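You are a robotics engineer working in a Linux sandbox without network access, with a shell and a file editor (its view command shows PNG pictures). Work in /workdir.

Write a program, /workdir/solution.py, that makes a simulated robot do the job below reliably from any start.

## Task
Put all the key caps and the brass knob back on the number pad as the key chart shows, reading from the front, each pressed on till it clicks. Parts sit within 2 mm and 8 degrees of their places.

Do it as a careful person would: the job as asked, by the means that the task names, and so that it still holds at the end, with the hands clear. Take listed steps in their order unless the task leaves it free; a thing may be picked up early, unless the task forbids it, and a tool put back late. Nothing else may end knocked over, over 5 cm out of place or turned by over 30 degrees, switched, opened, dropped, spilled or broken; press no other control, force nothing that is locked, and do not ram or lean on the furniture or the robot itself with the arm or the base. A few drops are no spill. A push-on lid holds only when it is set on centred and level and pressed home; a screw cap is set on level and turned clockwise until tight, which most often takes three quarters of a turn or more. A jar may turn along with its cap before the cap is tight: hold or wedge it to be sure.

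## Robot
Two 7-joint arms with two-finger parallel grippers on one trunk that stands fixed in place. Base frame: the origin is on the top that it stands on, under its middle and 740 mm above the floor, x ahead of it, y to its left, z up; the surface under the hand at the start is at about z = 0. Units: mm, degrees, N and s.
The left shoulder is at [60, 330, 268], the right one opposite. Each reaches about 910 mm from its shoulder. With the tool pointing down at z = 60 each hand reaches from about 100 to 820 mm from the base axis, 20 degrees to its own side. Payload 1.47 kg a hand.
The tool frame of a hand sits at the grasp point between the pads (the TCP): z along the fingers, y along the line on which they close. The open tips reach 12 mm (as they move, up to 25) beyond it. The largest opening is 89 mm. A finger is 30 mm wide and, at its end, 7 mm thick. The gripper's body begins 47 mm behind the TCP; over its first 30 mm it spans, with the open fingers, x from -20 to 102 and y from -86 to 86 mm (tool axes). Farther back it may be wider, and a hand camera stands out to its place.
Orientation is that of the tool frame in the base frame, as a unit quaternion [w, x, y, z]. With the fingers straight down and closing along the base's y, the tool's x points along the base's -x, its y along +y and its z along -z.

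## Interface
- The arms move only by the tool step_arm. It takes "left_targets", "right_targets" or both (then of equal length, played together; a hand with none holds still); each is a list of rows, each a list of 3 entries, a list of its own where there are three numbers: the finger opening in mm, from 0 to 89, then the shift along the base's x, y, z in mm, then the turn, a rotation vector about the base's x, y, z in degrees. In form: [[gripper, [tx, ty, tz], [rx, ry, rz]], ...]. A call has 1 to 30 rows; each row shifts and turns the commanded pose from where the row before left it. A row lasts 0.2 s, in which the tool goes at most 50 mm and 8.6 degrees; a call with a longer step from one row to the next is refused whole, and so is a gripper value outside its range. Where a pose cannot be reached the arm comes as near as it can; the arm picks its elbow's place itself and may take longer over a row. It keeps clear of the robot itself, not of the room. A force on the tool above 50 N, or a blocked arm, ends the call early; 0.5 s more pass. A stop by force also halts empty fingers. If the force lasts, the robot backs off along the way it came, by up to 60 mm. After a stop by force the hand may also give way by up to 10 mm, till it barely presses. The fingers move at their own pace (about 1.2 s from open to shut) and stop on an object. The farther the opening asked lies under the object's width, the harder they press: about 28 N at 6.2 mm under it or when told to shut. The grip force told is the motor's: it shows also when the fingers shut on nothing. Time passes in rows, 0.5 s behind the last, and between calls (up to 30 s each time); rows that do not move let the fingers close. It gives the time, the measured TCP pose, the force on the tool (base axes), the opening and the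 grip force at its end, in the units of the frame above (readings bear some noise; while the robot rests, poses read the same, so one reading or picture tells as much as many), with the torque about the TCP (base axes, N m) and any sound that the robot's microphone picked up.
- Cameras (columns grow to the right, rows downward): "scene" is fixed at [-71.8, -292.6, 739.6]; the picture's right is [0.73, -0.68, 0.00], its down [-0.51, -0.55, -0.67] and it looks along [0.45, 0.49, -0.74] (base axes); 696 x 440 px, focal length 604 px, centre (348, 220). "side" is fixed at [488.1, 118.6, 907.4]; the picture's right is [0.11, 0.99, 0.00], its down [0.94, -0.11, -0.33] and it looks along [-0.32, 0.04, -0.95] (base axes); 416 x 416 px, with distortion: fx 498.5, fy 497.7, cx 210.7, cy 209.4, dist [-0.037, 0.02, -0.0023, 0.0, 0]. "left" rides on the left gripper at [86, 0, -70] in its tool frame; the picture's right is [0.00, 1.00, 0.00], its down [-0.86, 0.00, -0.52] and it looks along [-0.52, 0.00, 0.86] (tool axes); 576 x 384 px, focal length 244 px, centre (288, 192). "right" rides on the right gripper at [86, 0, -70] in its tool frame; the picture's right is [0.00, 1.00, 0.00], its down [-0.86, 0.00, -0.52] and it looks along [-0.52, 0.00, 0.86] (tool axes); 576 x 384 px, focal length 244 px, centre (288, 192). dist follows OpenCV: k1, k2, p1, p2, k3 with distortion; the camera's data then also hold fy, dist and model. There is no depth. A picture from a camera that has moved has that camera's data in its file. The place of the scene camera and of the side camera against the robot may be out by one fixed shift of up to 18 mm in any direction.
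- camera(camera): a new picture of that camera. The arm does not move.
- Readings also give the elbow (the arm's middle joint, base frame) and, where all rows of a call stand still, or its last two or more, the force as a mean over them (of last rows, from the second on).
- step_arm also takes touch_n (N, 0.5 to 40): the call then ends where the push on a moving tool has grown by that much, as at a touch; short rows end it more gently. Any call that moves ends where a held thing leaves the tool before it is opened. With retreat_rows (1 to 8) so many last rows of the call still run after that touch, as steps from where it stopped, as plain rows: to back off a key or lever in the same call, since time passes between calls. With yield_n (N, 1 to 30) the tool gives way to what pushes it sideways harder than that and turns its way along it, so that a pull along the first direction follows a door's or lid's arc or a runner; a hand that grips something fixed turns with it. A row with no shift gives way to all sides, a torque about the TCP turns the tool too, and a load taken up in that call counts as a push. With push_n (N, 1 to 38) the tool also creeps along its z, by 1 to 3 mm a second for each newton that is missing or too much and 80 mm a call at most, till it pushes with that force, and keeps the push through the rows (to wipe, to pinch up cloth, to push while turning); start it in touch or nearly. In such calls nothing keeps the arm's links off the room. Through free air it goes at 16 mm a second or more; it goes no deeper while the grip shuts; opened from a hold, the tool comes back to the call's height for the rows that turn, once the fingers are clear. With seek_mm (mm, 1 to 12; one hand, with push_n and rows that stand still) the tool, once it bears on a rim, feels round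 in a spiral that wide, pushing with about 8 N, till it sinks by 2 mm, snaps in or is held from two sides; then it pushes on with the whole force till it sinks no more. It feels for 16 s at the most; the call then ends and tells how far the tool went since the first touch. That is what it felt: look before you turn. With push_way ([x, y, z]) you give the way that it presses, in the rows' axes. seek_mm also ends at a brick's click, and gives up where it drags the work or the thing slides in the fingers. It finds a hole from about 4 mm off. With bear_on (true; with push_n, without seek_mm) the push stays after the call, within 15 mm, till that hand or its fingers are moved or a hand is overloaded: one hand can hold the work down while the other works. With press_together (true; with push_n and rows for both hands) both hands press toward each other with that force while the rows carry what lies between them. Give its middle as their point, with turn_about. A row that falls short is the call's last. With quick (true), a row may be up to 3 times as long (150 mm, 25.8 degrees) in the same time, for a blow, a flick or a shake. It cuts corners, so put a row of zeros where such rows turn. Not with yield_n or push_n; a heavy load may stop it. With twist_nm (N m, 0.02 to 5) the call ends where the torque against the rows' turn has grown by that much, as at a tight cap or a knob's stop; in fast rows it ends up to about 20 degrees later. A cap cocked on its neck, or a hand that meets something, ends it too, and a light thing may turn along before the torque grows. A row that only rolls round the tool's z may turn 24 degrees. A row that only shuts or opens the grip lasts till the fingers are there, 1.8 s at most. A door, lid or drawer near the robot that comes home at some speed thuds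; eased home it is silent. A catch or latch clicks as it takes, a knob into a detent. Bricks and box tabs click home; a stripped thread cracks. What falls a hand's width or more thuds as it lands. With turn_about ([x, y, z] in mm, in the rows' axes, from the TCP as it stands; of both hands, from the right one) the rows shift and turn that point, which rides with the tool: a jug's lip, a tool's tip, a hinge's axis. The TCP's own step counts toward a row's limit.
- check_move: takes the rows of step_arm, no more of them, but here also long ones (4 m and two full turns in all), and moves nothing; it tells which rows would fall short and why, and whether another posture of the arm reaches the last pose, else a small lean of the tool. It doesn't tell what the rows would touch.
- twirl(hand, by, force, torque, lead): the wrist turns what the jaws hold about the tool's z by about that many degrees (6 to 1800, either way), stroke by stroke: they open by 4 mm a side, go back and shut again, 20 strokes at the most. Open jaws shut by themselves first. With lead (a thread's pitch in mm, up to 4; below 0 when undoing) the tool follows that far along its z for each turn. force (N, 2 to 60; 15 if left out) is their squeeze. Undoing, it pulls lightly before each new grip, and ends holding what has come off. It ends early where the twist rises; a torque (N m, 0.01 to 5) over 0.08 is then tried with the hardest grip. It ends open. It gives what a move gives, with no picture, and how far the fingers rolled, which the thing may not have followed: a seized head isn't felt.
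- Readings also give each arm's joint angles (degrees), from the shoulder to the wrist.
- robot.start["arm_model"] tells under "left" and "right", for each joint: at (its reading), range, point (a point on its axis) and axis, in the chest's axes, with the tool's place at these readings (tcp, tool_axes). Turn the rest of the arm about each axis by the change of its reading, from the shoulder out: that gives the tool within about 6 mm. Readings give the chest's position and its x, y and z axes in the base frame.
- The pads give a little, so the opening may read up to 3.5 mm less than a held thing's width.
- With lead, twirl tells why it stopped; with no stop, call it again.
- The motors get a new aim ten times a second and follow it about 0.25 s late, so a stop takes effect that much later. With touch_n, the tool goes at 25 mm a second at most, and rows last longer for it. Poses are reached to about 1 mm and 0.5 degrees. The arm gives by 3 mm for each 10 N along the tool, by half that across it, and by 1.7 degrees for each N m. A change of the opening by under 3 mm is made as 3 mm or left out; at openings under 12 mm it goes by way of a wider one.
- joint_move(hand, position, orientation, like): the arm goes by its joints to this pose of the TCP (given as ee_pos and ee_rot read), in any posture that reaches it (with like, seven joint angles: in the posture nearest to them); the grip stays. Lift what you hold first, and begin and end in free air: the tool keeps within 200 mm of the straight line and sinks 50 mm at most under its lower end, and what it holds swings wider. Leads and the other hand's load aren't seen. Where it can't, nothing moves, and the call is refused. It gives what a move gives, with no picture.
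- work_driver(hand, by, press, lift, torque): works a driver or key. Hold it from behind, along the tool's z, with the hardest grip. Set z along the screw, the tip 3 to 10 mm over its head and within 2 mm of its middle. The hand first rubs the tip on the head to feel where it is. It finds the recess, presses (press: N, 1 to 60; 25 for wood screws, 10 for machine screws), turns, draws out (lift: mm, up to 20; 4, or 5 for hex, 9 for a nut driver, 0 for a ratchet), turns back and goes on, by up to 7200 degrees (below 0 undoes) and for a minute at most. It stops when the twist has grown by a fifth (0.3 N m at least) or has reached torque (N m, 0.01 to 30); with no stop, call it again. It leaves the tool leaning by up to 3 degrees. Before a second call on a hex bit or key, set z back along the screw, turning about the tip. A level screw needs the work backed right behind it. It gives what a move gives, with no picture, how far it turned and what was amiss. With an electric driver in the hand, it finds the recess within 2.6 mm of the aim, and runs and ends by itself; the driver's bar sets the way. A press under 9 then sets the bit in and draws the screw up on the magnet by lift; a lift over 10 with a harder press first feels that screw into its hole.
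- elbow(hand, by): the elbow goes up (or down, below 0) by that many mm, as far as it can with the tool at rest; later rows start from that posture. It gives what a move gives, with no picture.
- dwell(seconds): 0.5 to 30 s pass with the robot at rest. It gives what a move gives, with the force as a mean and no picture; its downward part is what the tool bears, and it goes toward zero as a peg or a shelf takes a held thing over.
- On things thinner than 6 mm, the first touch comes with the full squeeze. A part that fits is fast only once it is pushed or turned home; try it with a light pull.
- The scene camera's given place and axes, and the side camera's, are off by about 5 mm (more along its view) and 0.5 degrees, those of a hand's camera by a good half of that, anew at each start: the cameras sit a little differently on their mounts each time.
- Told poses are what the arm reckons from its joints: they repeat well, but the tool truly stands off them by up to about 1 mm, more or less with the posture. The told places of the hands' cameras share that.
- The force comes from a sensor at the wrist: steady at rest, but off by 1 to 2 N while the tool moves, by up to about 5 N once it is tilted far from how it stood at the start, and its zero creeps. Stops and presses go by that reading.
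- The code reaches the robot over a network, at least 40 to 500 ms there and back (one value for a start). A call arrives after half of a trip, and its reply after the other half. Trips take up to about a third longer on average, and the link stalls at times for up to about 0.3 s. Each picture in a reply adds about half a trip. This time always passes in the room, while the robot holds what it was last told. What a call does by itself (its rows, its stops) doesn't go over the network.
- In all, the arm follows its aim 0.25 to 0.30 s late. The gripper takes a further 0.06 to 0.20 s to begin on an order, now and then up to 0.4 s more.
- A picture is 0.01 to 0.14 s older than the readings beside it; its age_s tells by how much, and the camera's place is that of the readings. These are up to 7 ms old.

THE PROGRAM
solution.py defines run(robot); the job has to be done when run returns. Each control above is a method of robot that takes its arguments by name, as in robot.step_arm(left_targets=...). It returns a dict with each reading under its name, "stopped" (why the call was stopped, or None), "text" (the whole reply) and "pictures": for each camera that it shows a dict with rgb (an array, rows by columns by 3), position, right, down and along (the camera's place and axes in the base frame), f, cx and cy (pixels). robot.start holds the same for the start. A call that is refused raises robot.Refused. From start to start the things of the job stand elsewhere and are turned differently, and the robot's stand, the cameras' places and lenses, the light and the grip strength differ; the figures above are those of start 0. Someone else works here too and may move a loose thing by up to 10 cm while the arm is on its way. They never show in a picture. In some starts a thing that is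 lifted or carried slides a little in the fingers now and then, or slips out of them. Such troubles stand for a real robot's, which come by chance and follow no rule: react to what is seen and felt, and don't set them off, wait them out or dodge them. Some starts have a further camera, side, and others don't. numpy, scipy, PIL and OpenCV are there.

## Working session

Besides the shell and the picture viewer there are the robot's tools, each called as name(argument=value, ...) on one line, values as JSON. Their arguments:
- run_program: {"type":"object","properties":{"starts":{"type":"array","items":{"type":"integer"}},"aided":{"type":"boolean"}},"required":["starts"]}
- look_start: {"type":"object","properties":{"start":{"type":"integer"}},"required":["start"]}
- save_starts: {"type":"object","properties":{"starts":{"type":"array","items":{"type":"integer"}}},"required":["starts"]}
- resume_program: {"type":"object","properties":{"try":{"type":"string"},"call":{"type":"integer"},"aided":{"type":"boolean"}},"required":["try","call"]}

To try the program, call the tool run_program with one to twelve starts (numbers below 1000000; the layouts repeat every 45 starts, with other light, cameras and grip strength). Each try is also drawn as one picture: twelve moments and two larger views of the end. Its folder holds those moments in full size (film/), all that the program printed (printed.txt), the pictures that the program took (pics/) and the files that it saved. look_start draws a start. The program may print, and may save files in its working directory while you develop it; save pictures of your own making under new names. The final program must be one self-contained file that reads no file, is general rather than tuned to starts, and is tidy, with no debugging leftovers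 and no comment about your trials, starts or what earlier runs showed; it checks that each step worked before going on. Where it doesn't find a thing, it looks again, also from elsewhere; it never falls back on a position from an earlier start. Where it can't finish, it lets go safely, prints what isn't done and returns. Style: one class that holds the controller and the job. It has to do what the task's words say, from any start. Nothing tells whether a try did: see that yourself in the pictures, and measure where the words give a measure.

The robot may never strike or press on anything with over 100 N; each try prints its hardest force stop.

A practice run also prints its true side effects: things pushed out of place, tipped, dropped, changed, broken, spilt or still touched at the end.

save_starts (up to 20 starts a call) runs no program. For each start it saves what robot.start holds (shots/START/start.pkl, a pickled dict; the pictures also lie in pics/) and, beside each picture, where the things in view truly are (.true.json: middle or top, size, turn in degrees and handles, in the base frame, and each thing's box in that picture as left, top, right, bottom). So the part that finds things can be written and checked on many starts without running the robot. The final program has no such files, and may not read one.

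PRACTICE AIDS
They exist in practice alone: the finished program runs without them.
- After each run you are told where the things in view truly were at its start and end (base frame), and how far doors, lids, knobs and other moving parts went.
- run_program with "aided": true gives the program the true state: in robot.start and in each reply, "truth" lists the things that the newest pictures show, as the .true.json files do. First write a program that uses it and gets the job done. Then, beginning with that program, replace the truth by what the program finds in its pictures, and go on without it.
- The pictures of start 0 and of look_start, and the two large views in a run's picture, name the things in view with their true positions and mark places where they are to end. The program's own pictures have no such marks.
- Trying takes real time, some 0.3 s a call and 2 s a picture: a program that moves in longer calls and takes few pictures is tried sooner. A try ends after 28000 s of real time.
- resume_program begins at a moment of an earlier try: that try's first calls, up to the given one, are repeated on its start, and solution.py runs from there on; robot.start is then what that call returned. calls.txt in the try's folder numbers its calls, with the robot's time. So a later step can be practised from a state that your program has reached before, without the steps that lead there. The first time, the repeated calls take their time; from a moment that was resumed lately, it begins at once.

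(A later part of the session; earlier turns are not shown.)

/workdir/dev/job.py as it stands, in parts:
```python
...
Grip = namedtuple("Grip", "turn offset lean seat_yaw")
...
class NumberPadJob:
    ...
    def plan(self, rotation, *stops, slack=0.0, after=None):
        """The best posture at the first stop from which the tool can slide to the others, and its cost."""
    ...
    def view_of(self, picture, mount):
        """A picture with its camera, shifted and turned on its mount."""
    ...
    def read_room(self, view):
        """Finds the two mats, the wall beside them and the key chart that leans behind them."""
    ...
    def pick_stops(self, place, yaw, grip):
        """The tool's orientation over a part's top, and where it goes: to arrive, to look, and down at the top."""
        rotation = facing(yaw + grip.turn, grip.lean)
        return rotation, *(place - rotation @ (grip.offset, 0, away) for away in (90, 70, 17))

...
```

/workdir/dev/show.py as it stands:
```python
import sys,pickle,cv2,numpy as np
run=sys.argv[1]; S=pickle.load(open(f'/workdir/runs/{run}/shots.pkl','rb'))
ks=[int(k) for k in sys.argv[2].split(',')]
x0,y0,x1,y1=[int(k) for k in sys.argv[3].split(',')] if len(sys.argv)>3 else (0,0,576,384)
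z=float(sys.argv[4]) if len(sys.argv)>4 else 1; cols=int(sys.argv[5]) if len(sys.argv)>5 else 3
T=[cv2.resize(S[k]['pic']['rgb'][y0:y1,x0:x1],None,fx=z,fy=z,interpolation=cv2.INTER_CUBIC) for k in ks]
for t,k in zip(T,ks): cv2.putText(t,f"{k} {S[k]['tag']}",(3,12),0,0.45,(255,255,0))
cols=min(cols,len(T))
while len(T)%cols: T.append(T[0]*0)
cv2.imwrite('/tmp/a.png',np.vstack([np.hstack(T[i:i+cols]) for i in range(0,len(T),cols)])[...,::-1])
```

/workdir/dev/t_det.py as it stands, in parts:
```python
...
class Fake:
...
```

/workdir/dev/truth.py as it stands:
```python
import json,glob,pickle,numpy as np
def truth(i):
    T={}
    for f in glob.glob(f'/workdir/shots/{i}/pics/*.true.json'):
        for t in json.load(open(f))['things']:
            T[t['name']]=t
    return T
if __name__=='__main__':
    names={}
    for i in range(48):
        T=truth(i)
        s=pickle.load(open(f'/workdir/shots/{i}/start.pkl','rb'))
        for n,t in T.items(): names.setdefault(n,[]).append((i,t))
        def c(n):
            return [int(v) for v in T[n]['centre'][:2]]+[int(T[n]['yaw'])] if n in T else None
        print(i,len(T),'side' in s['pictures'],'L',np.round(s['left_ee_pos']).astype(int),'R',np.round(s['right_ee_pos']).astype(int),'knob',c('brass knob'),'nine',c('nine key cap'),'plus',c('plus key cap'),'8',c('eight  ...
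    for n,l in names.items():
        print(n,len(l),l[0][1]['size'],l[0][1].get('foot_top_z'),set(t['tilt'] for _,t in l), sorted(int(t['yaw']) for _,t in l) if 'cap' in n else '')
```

```bash
cd /workdir/dev; cat > t_reach.py <<'E'
from t_det import *
import job
for i in range(45):
    j=NumberPadJob(Fake(i)); j.walls.append((np.array([0,-1.,0]),250)); j.read_room(j.view_of(j.state['pictures']['left'],j.mount)); T=truth(i); o=[]
    for n,t in T.items():
        p=np.r_[t['centre'][:2],16]
        if np.linalg.norm(p[:2]-j.pivots[0,:2])>170 and min(off-p@nn for nn,off in j.walls)>75: continue
        best={}
        for lean in(0,-10,10,-20,20,30,40,-30):
            best[lean]=min(j.plan(*j.pick_stops(p,t['yaw'],Grip(u,-7*np.sign(lean),lean,0)),slack=9*(n[:4] in('plus','ente') and u%180==0))[0] for u in range(0,360,90))
            if best[lean]<2: break
        else: o.append(f"{n.split()[0]} {p[:2].astype(int)} { {k:round(float(v),1) for k,v in best.items() if v<99} }"); continue
        if lean in(40,-30): o.append(f"{n.split()[0]} {p[:2].astype(int)} { {k:round(float(v),1) for k,v in best.items() if v<99} }")
    if o: print(i,*o,flush=True)
E
time python t_reach.py; python show.py 028_start57 86,88,92,89,90,91 218,130,358,280 3 6
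```

```text
5 plus [181 365] {40: 0.3}
43 plus [274 503] {-20: 2.1, 40: 2.3, -30: 1.4}
real	0m26.015s
user	0m25.383s
sys	0m0.265s
```

View /tmp/a.png

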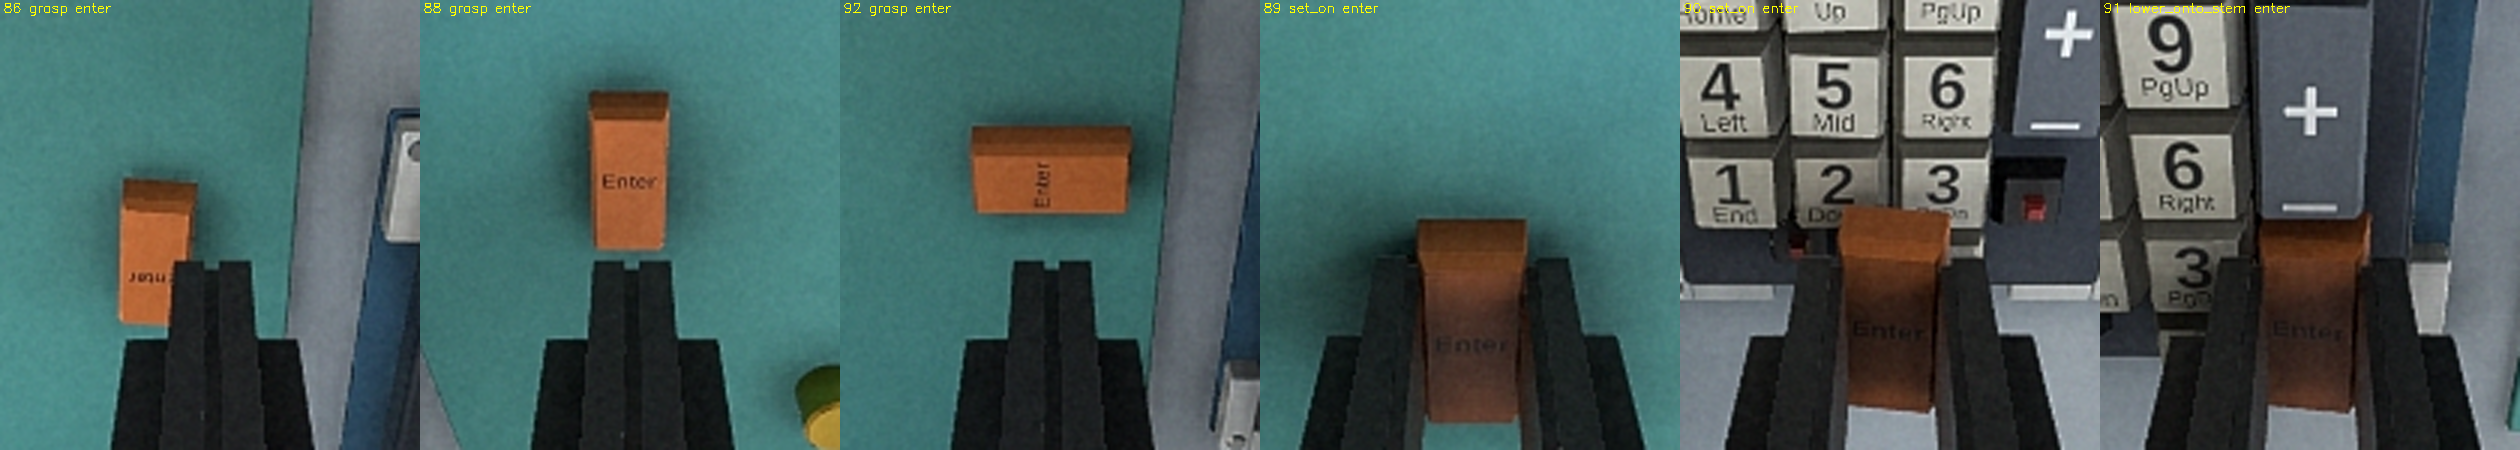

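```bash
cd /workdir; sed -n 1,420p dev/job.py
```

```text
"""Puts the key caps and the brass knob back on the number pad, with the left arm and its camera."""
import base64
import zlib
from collections import Counter, namedtuple

import cv2
import numpy as np
from scipy.optimize import least_squares
from scipy.spatial.transform import Rotation

# The key chart: row from the back and column from the left of each key's switch.
CHART = {
    "lock": (0, 0), "divide": (0, 1), "times": (0, 2), "minus": (0, 3),
    "seven": (1, 0), "eight": (1, 1), "nine": (1, 2), "plus": (1.5, 3),
    "four": (2, 0), "five": (2, 1), "six": (2, 2),
    "one": (3, 0), "two": (3, 1), "three": (3, 2), "enter": (3.5, 3),
    "zero": (4, 0.5), "dot": (4, 2),
}
PITCH = 19.05
# Places on the pad: x to its back, y to its left.
SEATS = {name: np.array([2 - row, 1.5 - column]) * PITCH for name, (row, column) in CHART.items()}
SHAFT = np.array([65.1, -28.6])
# Where a held part is tried on its stem, one after the other: mm along the tool's x and y.
FEELERS = [(0, 0), (1.3, 0), (-1.3, 0), (0, 1.3), (0, -1.3), (2, 1.2), (2, -1.2), (-2, 1.2), (-2, -1.2)]
KNOB = "knob"
DARK_CAPS = ("lock", "divide", "times", "minus", "plus")
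# A part's top face: mm along its legend and across it. A cap's foot is larger by SKIRT.
TOPS = {name: (14.8, 14.8) for name in CHART}
TOPS.update({"zero": (33.8, 14.8), "plus": (14.8, 33.8), "enter": (14.8, 33.8), KNOB: (19.4, 19.4)})
SKIRT = 3.2
# A part's colour: lowest and highest hue in degrees, lowest and highest saturation.
COLOURS = {name: (0, 360, 0, 0.22) if name in DARK_CAPS else (12, 80, 0.055, 0.32) for name in CHART}
COLOURS.update({"enter": (8, 36, 0.45, 1), KNOB: (34, 66, 0.38, 1)})
# Least likeness to its pattern at which a part counts as seen.
LIKENESS = {name: 0.89 for name in CHART}
LIKENESS.update({"enter": 0.8, "lock": 0.85, KNOB: 0.87})

# The caps' legends in the chart's order, one below the other, 14 mm square (plus: 32 mm high):
# 2.5 pixels a millimetre, ink from 0 to 7, packed with zlib.
LEGENDS = """
eNrtXImW3CgMtA7w///x6gB8IdQvnc0kM+2X9CRjNcYYSqWS8Lb9zAMZ7RNCCyh7kbO848KkVhaTihuKFRBsgKBNI1OzKaXIaTGBWmGjnTeqRb8nf6m1
UrDor3FTE1STnYFrQdLm3UTPq0nprey0oZyGWqD1Rc24megpNUe5yDCxHtTaWxkmfDWRO9cu70xFTukAaJ+OCxX5pGrfrIULHRcqbTwBxqd+yF//Af3U
9zyAnvPs9issj/un2yTEgt4Y6yRClulEbJPruFA1Ey6I+oeoiDXwuSE0E5CnszHJ9zd54HyxaH2xtuSMzTQqha4zHPunNOKtFOLzkoDKSAQks9X7Iv9l
+e/5Sto8g3RQ78juS8YF+Hqp2Y/vMzUwuyMYgBCDVt33sm6H9z1pRRqpWSNiwkkjNe1JrVkjRa7zbk8ErPaCSxN6pZFas0bkduDtRva8kewBygrMHqCi
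B/4kd06CcfcDHwP7OK7DqC5XXXP7NDd9f1wwO74HQGE2Y3TeJTa07zUzqYtW3Ccor1CqwLO1wraE3AR5hpkgMFnVKfrHDDOB/QGX/qhpNiLK0ZpFYYyI
pLdS4nUN3YQgGnvuXZHrwPQqo7/6j0lnDDgqS5cLi/H0posOC6A+RhAo2nmGydo2+jOSbs3u2iZ8M1nxuZcmQ2oizIa+CRuA6Uhecex2lBshazhW+0ed
4JhyxuNoTdL2OX5qrJu4xkZdLscTPp4mNTd5tIKnQzuCP4un/ORJ9wuMbOue83Q8CPTfxche6Ad35mHHdP5fhmbuIXVo1EGoy4+cqAswYKRrHXdo+JmR
O4kts8gkjQpdW8oCx6Sv+EIjWcincXDJe5LcjgbT6Zik0Vp+naY0JiF53pUXxi01QWb+HxeYhSHrWMRNVBwjdMlVDjDnAofuBhoDo/Bd3IgklhBEUsF3
CGnI4n1UXNP14VZC1S9am6l3OExgkxaBxOS4UjfBYUJqcr4B6iak3m60In0Z6uDQS3sUZv+WP18cXaZgajFSFLX0Sae0YI+VD5W1WHXzeDFx9wzhUjlW
iCo1EGFPYqKCEyfLFtsqWgl2GmMJ8y7TwPJAMUP3hQWbwF5qFHwa4OoSiPFBb5ou/Q5vaAEzNNjewqRmrRxoSRFYgU4CnfU6OtEDUIenTGCh/IEE/iYD
MC41DyJ8b4HhlonVhiayrBdLyU0UmojCvjaTaybg2hfDIM1CxCbSD1XiF62ADopaZYKQNpSqSn9N7J0AGRCvJJo27WzBxpPOJiaXhUyvC8kedtnDBdtJ
VMimXljTUI/0YrTURisxeqhiNNgFR/zGmoFY8DdtyuAwzgmQj24hjpmOyWTiRXhFhvw5c0qGYiY6pkpMZ7GxZQgfoydrxOOXBSd237gvMxgGZLWucMyX
7C/jGGgcfs67wQQ2jLUYLbHpS48FZRlwNDJmJrL0Nby/JBzVy6Nmg40pqbmcv5qQnzeC5BfCGx3Elh7VKyiBMgp3hbMGO5Y4FfqlvaC50oDOwVzSDJ71
wSo3/MbZ68/xOT7HBYs4oy8K7plJmrM3k+03mNR3TJpiZerLXLyClugqHpXMxCvcbxLwUzJSk/0kIovJQ45uKQu7kB/4lLZu8SDE6ko+dLX+jgfw0mSo
8PZ8AYSPH/ocn+NzDInxcdwLVxx0T1mFBzZDvefvnirNVyRb8ovAM0/+9ALzgodzwFYTCV1zJEmVHtVlBOuXoSSCtcrjZQRLFruuTNCFzEXOphU4A8fj
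Qi7pQZxNgdLOcKzddg8ddtdSMSbiqxCBsyCLbsSC5kJEPabw7L6BeupZL5SEzLmEsHEypVz6yEyI+ffIZBAofmdKCxNJrqchLETW4t2nUt9M0MJ75Fnl
vJuAFmeR65TBhVwG0CA9NGnhPAatWFrEP3EqiCp1VxHTYne9468tM1DC1o5YybfDJDKMFv0+AJyjCVlVc1L4j+YUp5nE12b+KybY5bgQPKpWjpdYpbea
NZcGo/yRV75ZWBJ1SoGbbSaUMK1zVv1y7TAfxNzkEGDvs3dkWMP88ugkLDJiOmaa44xvyDTtdXaupfgUL2E1w125e8PJXxBssk68NhTGVJkse68YxUK2
5US1vWePDNx0j47013bqwMxLKKUCz7fMTTZf0k1AnKCUqZOGcoh9d9DTRG/K08XSnQnugiWB2w4axLxI90+gWUbHkJJUykYlSaWYNL5OpZj2Dsv1OgT8
BRzuv54ouBAYaN4mpn3F+E0NK4VpVJ6HOzTIq38tV77H+RiGLnxAxHRx4AuuTUKUOsYlNDlGNy7ZGc8o7K4/aV2LC2TG4gxxtcHCRm2vZVm+YmWJ8M7a
gDUhU5y8ZRQeVZLQGIulS0izKncCQ5YuNhSy6hPPpdxNFC4chRxI7jdmOxa99l9zMpoyuZt43nkDg9PNylJCEDo2EcDCUfw12lUeV1JJSrPalFpwHPaQ
ZNGKRhG4rAETvqEprFV1nU8QTgvwvqVJXmG3/6kLLU26wq7OAiCUGErf7DEFKqhDv9mD24LzPoLya6X/iHd3dscX4S43E3jU5o4NwT3hi1MTo2RG13Qr
6cOk6PYu8JI/wzl49sVL5dzEKdnDpGtlbgLT7oKHlltEyaBVMjdYREKkJBb/eryTkeW13IFeLlVj1oa1K4iRD277ixQ0Q2ffvx0Xzip3hHWQNXD7t5TF
QrqsgbOQ0CyWtCK3MAaTWdT1ajYLzCyyLagpzDnHXOm/tqNklOyXAMdOevR0wsCl/n/e7bUWnYakyERJUKUYYO+LACs3Pl5vcHyvVySDlbxosYzulRes
OEp8ncBZobExMy809lpgOJBJXIi5ci180WpAr6a5VSSTgxgZm1JExROYGZAyugrnAa7u3NdW+nOAvhvDf1iQayRxGnf/MfwCrw5K+FhdFXX2Ir29rlDK
N4aGDl9Qah8lbbT286+hVKoBp5X5kFAYsvK61cr2bbGYhboWX655AeevEDCAz3XGqMBxxBFRpfYJpDgq5h7vQohVP8dcH7tYIxsY9aZGlk3vdShiFKhz
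/Zkzd2LkkquVx9EokzjpVi43QUsEKEBdY0swAXmzwrxucg/52O7D6ozVRGuF4WrSBDFpRdUKAyK6t9LkVlLWJTCM2xa8HwZwy7YAA+FnI+H/g8mJb8Rj
Xk65rr43yNMwrXy09FcBHZOzI4XW/MjputsblNjk0YZY2or6Sv3ZXmCkL00qAGNV1opuoi8rIvOvco4qwFja/X1K+gthUlzMRB3pgF8nNtbKpq1Ue4mO
/mbUKZWqvMSa1XMkJ/StONRf3dMCHsTj9UfH9qRP6c7n+E74oKHl2u1xXRIyJwLCKOpi76HFiyaehCyoJ+MXhf1Dp+aIkR2C+MqkLfNQkDtO/BMmL9zR
MajhuMAQ++OcCrVntNjBa8TRnzTH8ady+LreN1GTDFPXyd7So/PvvvImJuM+7h2iHBKCb1jFLutPWnH6hxQL9AidAkKU5cDRii1umHe3mQAEG8mOCyHl
1OzjE/9pEug7s5L4tezZ1nKy19ksg0Y23XudkamL+pjD3+QBLP2kzT6GO3COuKZK2WlHxGxRm6iugpOTX5q20hCE0PfnxyZeSja/UDPR119SYEJNC/MH
PW9F1TNT7brq/3RqLbwBz0Dge87gcfwHR3pDHQ==
"""

# Every other row first: there the fingers have room, and these caps then guide those between them.
ORDER = sorted(CHART, key=lambda name: (CHART[name][0] % 1, CHART[name][0] % 2)) + [KNOB]

# Heights above the desk and of the parts, in mm.
MAT_TOP = 4.0
CAP_HEIGHT, KNOB_HEIGHT, KNOB_CHAMFER = 12.0, 15.0, 2.0
CAP_TOP, KNOB_TOP = 16.0, 19.0
STEM_MIDDLE, STEM_TOP, SHAFT_TOP = 26.5, 29.3, 30.3
RESTING_TOP, SEATED_TOP = 38.1, 37.0
TRAVEL_Z = 105.0
TRAVEL_FLOOR = 52.0
# A part is carried in hops this long, which keeps it slow enough not to fly off if it slips.
HOP = 35.0

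# Outline of the arm, stretched upward, from the shoulder: link, radius, centre line.
ARM_OUTLINE = [
    (0, 52, [(0, 0, -250), (0, 0, 0)]),
    (1, 56, [(0, 0, 0), (0, -65, 0), (0, -62, 130), (0, 0, 150)]),
    (2, 58, [(0, 0, 190), (52, -22, 293), (52, 20, 293)]),
    (3, 58, [(52, 55, 293), (-25, 50, 400), (-25, 0, 410), (-25, 0, 470)]),
    (4, 45, [(-25, 0, 470), (-25, 48, 560), (-25, 48, 636)]),
    (5, 43, [(-25, 40, 636), (-25, -28, 636), (-25, 0, 636), (-101, 0, 690)]),
    (5, 42, [(-101, 0, 630), (-101, 0, 730)]),
]
# Outline of the hand in the tool frame: radius, centre; mirrored in y.
HAND_OUTLINE = [
    (19, (88, 0, -76)), (12, (60, 0, -97)), (22, (-40, 5, -94)), (36, (0, 22, -70)),
    (38, (0, 14, -120)), (16, (0, 52, -52)), (18, (0, 28, -15)), (16, (0, 8, 14)),
]
DOWN = np.diag([-1.0, 1.0, -1.0])
UP = np.array([0.0, 0.0, 1.0])

# The tool's turn against the part, its offset along the fingers' width, its lean, and its yaw on the pad.
Grip = namedtuple("Grip", "turn offset lean seat_yaw")


class Setback(Exception):
    """A step did not work out."""


def turn(axis, degrees):
    return Rotation.from_euler(axis, degrees, degrees=True).as_matrix()


def facing(yaw, lean=0.0):
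    """Tool orientation with the fingers down, leaning about the line on which they close."""
    return turn("z", yaw) @ DOWN @ turn("y", lean)


def heading(yaw):
    return np.array([np.cos(np.radians(yaw)), np.sin(np.radians(yaw))])


def yaw_of(rotation):
    """The yaw for which facing() closes the fingers along the same line as this orientation."""
    return np.degrees(np.arctan2(-rotation[0, 1], rotation[1, 1]))


def tip_reach(opening):
    """How far the fingertips stand beyond the TCP."""
    return 55 * np.sqrt(1 - ((opening - 18) / 110) ** 2) - 30


def wrap(degrees):
    return (degrees + 180.0) % 360.0 - 180.0


def project(view, points):
    seen = (points - view["position"]) @ view["axes"].T
    return seen[..., :2] / np.maximum(seen[..., 2:], 1.0) * view["f"] + view["centre"]


def unproject(view, pixels, height):
    rays = np.c_[(pixels - view["centre"]) / view["f"], np.ones(len(pixels))] @ view["axes"]
    return view["position"] + rays * ((height - view["position"][2]) / np.minimum(rays[:, 2:], -1e-3))


def in_sight(view, points, margin):
    """Whether points show in the picture, so many pixels clear of its edge and of the shut fingers."""
    column, row = project(view, points).T
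    aside = np.abs(column - view["centre"][0])
    return (aside < view["centre"][0] - margin) & (row > margin) & (row < np.clip(200 + 0.7 * aside, 234, 285) - margin)


def sample(view, image, points):
    """The image's values at a grid of points in the room; NaN outside the picture."""
    pixels = project(view, points).astype(np.float32) - 0.5
    return cv2.remap(image, pixels[..., 0], pixels[..., 1], cv2.INTER_LINEAR, borderValue=(np.nan,) * 3)


def top_view(view, image, centre, yaw, size, scale):
    """The level plane through centre as seen from above, with yaw pointing right; scale in pixels a mm."""
    across, down = ((np.arange(round(mm * scale)) - (round(mm * scale) - 1) / 2) / scale for mm in size)
    right, up = np.r_[heading(yaw), 0], np.r_[heading(yaw + 90), 0]
    return np.nan_to_num(sample(view, image, centre + across[:, None] * right - down[:, None, None] * up))


def has_colour(rgb, name):
    """Which pixels have the colour of a part."""
    low_hue, high_hue, palest, deepest = COLOURS[name]
    return cv2.inRange(cv2.cvtColor(rgb, cv2.COLOR_RGB2HSV), (low_hue, palest, 12.0), (high_hue, deepest, 999.0)) > 0


def correlate(image, pattern):
    return cv2.matchTemplate(image, pattern, cv2.TM_CCOEFF_NORMED)


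def correlate_shaded(image, pattern):
    """Like correlate, but blind to shading that varies smoothly over the pattern."""
    image = np.log(image + 10)
    image -= image.mean()
    rows, columns = np.indices(pattern.shape) / len(pattern)
    shapes = [rows ** a * columns ** b for a in range(3) for b in range(3 - a)] + [pattern]
    basis, weights = np.linalg.qr(np.reshape(shapes, (7, -1)).T)
    basis = np.float32(basis * np.sign(np.diag(weights))).T
    *shading, shared = (cv2.matchTemplate(image, shape.reshape(pattern.shape), cv2.TM_CCORR) for shape in basis)
    energy = cv2.matchTemplate(image ** 2, np.ones_like(pattern), cv2.TM_CCORR) - np.square(shading).sum(0)
    return shared / np.sqrt(np.maximum(energy, 0.1))


def summit(values, index):
    """Where a parabola through a highest value and its neighbours peaks."""
    if not 0 < index < len(values) - 1:
        return float(index)
    before, top, after = values[index - 1:index + 2]
    return index + 0.5 * (before - after) / min(before - 2 * top + after, -1e-9)


class NumberPadJob:
    def __init__(self, robot):
        self.robot = robot
        self.state = robot.start
        self.aim, self.aim_rot = self.position, self.rotation
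        self.opening = self.state["left_opening"]
        self.clicks = 0
        self.mount = np.zeros(6)
        self.walls = []
        self.mats = []
        self.pad = None
        self.tint = np.ones(3, np.float32)
        self.patterns = {}
        self.loose = {}
        self.seated = set()
        self.last_seen = {}
        self.failures = Counter()
        self.read_legends()
        self.read_arm_model()

    # ---------------------------------------------------------------- readings

    @property
    def position(self):
        return np.array(self.state["left_ee_pos"])

    @property
    def rotation(self):
        return Rotation.from_quat(np.roll(self.state["left_ee_rot"], -1)).as_matrix()

    @property
    def joints(self):
        return np.array(self.state["left_joint angles"])

    # ---------------------------------------------------------------- arm model and planning

    def read_arm_model(self):
        model = self.state["arm_model"]["left"]
        chest, origin = np.array(self.state["chest axes"]), np.array(self.state["chest position"])
        self.limits = np.array(model["range"])
        self.pivots = model["point"] @ chest + origin
        self.axes = model["axis"] @ chest
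        self.axes /= np.linalg.norm(self.axes, axis=1, keepdims=True)
        self.tcp = model["tcp"] @ chest + origin
        self.tool = Rotation.from_matrix((model["tool_axes"] @ chest).T).as_matrix()
        stretched = self.forward(-np.array([model["at"]]))
        self.tcp, self.tool, self.pivots, self.axes = (part[0] for part in stretched[:4])
        balls = [(6, radius, *(self.tcp + self.tool @ (x, side * y, z)))
                 for radius, (x, y, z) in HAND_OUTLINE for side in (-1, 1)]
        for link, radius, line in ARM_OUTLINE:
            for a, b in zip(line, line[1:]):
                count = 2 + int(np.linalg.norm(np.subtract(a, b)) // 40)
                balls += [(link, radius, *(self.pivots[0] + point)) for point in np.linspace(a, b, count)]
        balls = np.unique(np.round(balls), axis=0)
        self.ball_link, self.ball_radius, self.ball_centre = balls[:, 0].astype(int), balls[:, 1], balls[:, 2:]

    def forward(self, postures):
        """For each posture: TCP, tool axes, and each joint's pivot, axis, link turn and link shift."""
        rot, shift = np.tile(np.eye(3), (len(postures), 1, 1)), np.zeros((len(postures), 3))
        links = []
        for pivot, axis, angle in zip(self.pivots, self.axes, np.radians(postures).T[:, :, None, None]):
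            cross = np.cross(np.eye(3), axis)
            moved = rot @ pivot + shift
            rot = rot @ (np.eye(3) + np.sin(angle) * cross + (1 - np.cos(angle)) * (cross @ cross))
            shift = moved - rot @ pivot
            links.append((moved, rot @ axis, rot, shift))
        return (rot @ self.tcp + shift, rot @ self.tool, *(np.stack(part, 1) for part in zip(*links)))

    def inverse(self, position, rotation, postures, keep_wrist):
        """Draws the postures to a tool pose; also tells which of them got there."""
        postures = np.array(postures, float)
        for _ in range(25 if keep_wrist else 12):
            tcp, tool, pivots, axes, _, _ = self.forward(postures)
            miss = np.c_[(position - tcp) / 300, Rotation.from_matrix(rotation @ tool.transpose(0, 2, 1)).as_rotvec()]
            jacobian = np.concatenate([np.cross(axes, tcp[:, None] - pivots) / 300, axes], 2)
            if keep_wrist:
                jacobian[:, 4] = 0
            normal = jacobian.transpose(0, 2, 1) @ jacobian + 1e-4 * np.eye(6)
            step = (jacobian @ np.linalg.solve(normal, miss[..., None]))[..., 0]
            postures += np.degrees(step / np.maximum(1, np.abs(step).max(1, keepdims=True) / 0.4))
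        return postures, np.abs(miss).max(1) < 2e-3

    def postures_for(self, position, rotation):
        """The arm's postures for a tool pose, all round the roll of the forearm."""
        away = position - self.pivots[0]
        bearing = -np.degrees(np.arctan2(away[1], away[0]))
        seeds = np.array([[bearing - twist, 10, twist, 140, roll, bend, 0]
                          for roll in range(-160, 161, 10) for bend in (-35, 35) for twist in (-50, 50)], float)
        offset = rotation @ self.forward(seeds)[1].transpose(0, 2, 1)
        seeds[:, 6] = np.degrees(np.arctan2(offset[:, 1, 0], offset[:, 0, 0]))
        postures, reached = self.inverse(position, rotation, seeds, keep_wrist=True)
        postures = postures[reached]
        postures = np.vstack([postures, postures * [1, -1, 1, 1, 1, 1, 1] + [180, 0, 180, 0, 0, 0, 0]])
        postures[:, ::2] = wrap(postures[:, ::2])
        return postures[np.unique(np.round(postures / 3), axis=0, return_index=True)[1]]

    def clearances(self, postures):
        """For each posture: mm to the room, mm to the robot, degrees to a joint's end, lowest height."""
        _, _, _, _, rots, shifts = self.forward(postures)
        link, radius = self.ball_link, self.ball_radius
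        balls = np.einsum("nbij,bj->nbi", rots[:, link], self.ball_centre) + shifts[:, link]
        outer, inner, far = link > 1, link <= 1, link >= 5
        room = np.min([(offset - balls @ normal - radius)[:, outer].min(1) for normal, offset in self.walls], 0)
        gaps = np.linalg.norm(balls[:, inner, None] - balls[:, None, far], axis=3) - radius[inner, None] - radius[far]
        mast = (np.linalg.norm(balls[..., :2], axis=2) - radius).min(1) - 40
        ends = np.minimum(postures - self.limits[:, 0], self.limits[:, 1] - postures).min(1)
        return room, np.minimum(gaps.min((1, 2)) - 20, mast), ends, (balls[..., 2] - radius)[:, outer].min(1)

    def strain(self, postures, slack):
        """How cramped each posture is, with so many mm more kept from the room; infinite where it is not safe."""
        room, body, ends, _ = self.clearances(postures)
        room = room - slack
        elbow = self.forward(postures)[2][:, 3, 2]
        lack = np.maximum(0, [1 - room / 40, 1 - body / 25, 1 - ends / 30, 1 - np.abs(postures[:, 1]) / 12,
                              (520 - elbow) / 200])
        return np.where((room > 6) & (body > 4) & (ends > 10), [4, 1, 2, 0.3, 0.6] @ lack ** 2, np.inf)

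    def plan(self, rotation, *stops, slack=0.0, after=None):
        """The best posture at the first stop from which the tool can slide to the others, and its cost."""
        first = postures = self.postures_for(stops[0], rotation)
        if not len(first):
            return np.inf, None
        cost = self.strain(first, slack)
        for stop in stops[1:]:
            postures, reached = self.inverse(stop, rotation, postures, keep_wrist=False)
            cost = np.where(reached, np.maximum(cost, self.strain(postures, slack)), np.inf)
        cost += np.abs(first - (self.joints if after is None else after)) @ [1, 1, 1, 1, 1.5, 1.5, 0.3] / 1000
        return cost.min(), first[cost.argmin()] if np.isfinite(cost.min()) else None

    def route(self, goal):
        """Postures that lead to the goal in straight joint moves, clear of the room and the robot."""
        start = self.joints
        ends = np.array(self.clearances(np.array([start, goal]))).min(1)
        least = np.minimum([20, 12, 8, TRAVEL_FLOOR], ends - [3, 3, 3, 1])

        def is_clear(a, b):
            way = np.linspace(a, b, 3 + int(np.abs(a - b).max() / 4))
            tilt = self.forward(way)[1][:, 2, 2].max()
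            return tilt < -0.3 and (np.array(self.clearances(way)).min(1) > least).all()

        if is_clear(start, goal):
            return [goal]
        random = np.random.default_rng(0)
        trees = [[[start]], [[goal]]]
        for spread in np.repeat([10, 20, 30, 45, 60], 12):
            vias = start + random.random((40, 1)) * (goal - start) + random.normal(0, spread, (40, 7))
            vias = vias[(np.array(self.clearances(vias)).T > [30, 20, 15, 90]).all(1)]
            for via in vias[:12]:
                ways = [next((way for way in tree[:1] + tree[:0:-1][:3] if is_clear(way[-1], via)), None) for tree in trees]
                if ways[0] and ways[1]:
                    return ways[0][1:] + [via] + ways[1][::-1]
                for tree, way in zip(trees, ways):
                    if way:
                        tree.append(way + [via])
        raise Setback("no clear way for the arm")

    # ---------------------------------------------------------------- motion

    def slide(self, position=None, rotation=None, opening=None, step=30.0, rest=0, **options):
        """Moves the tool straight. Tells whether it was stopped on the way."""
        position = self.aim if position is None else np.array(position, float)
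        rotation = self.aim_rot if rotation is None else rotation
        self.opening = self.opening if opening is None else float(opening)
        shift = position - self.aim
        swing = Rotation.from_matrix(rotation @ self.aim_rot.T).as_rotvec(degrees=True)
        count = int(np.clip(np.ceil(max(np.linalg.norm(shift) / step, np.linalg.norm(swing) / 6)), 1, 30 - rest))
        rows = [[self.opening, (shift / count).tolist(), (swing / count).tolist()]] * count
        rows += [[self.opening, [0, 0, 0], [0, 0, 0]]] * rest
        self.state = self.robot.step_arm(left_targets=rows, **options)
        self.clicks += "snap" in self.state["text"]
        short = np.linalg.norm(position - self.position) > 5 + np.linalg.norm(self.state["left_wrist_force"]) / 2
        if "out of reach" in self.state["text"] or short and not self.state["stopped"]:
            self.aim, self.aim_rot = self.position, self.rotation
            raise Setback("a pose was out of reach")
        if not self.state["stopped"]:
            self.aim, self.aim_rot = position, rotation
        elif "as much as was asked" in self.state["text"]:
            done = (self.position - self.aim) @ shift / max(shift @ shift, 1e-6)
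            self.aim = self.aim + done * shift
            self.aim_rot = Rotation.from_rotvec(np.clip(done, 0, 1) * swing, degrees=True).as_matrix() @ self.aim_rot
        else:
            self.aim, self.aim_rot = self.position, self.rotation
            raise Setback(f"the arm was stopped ({self.state['stopped']})")
        return bool(self.state["stopped"])

    def approach(self, position, rotation=None, step=30.0):
        """Moves through what should be free air, ready to stop at a touch."""
        if self.slide(position, rotation, step=step, touch_n=5):
            raise Setback("something stands in the way")

    def feel_down(self, reach, force=1.5):
        """Lowers the tool till it bears lightly on something. Gives its height there."""
        if not self.slide(self.aim - reach * UP, step=0.6, touch_n=force):
            raise Setback("nothing was felt below the fingers")
        return self.position[2]

    def sink_to(self, height):
        """Lowers the tool till it reads near the height; the joints move in jumps of a millimetre."""
        for _ in range(4):
            miss = height - self.position[2]
            if abs(miss) < 0.62:
                break
            self.approach(self.aim + miss * UP, step=1.0)

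    def swing_to(self, posture, position=None, rotation=None):
        """Moves by the joints, in shorter stages where a long one is refused."""
        if position is None:
            position, rotation = (part[0] for part in self.forward(posture[None])[:2])
        quaternion = np.roll(Rotation.from_matrix(rotation).as_quat(), 1)
        try:
            self.state = self.robot.joint_move(hand="left", position=position.tolist(),
                                               orientation=quaternion.tolist(), like=posture.tolist())
        except self.robot.Refused as refusal:
            if np.abs(posture - self.joints).max() < 14:
                raise Setback(f"the arm refused a move ({refusal})")
            self.swing_to((posture + self.joints) / 2)
            self.swing_to(posture, position, rotation)
        self.aim, self.aim_rot = position, rotation
```

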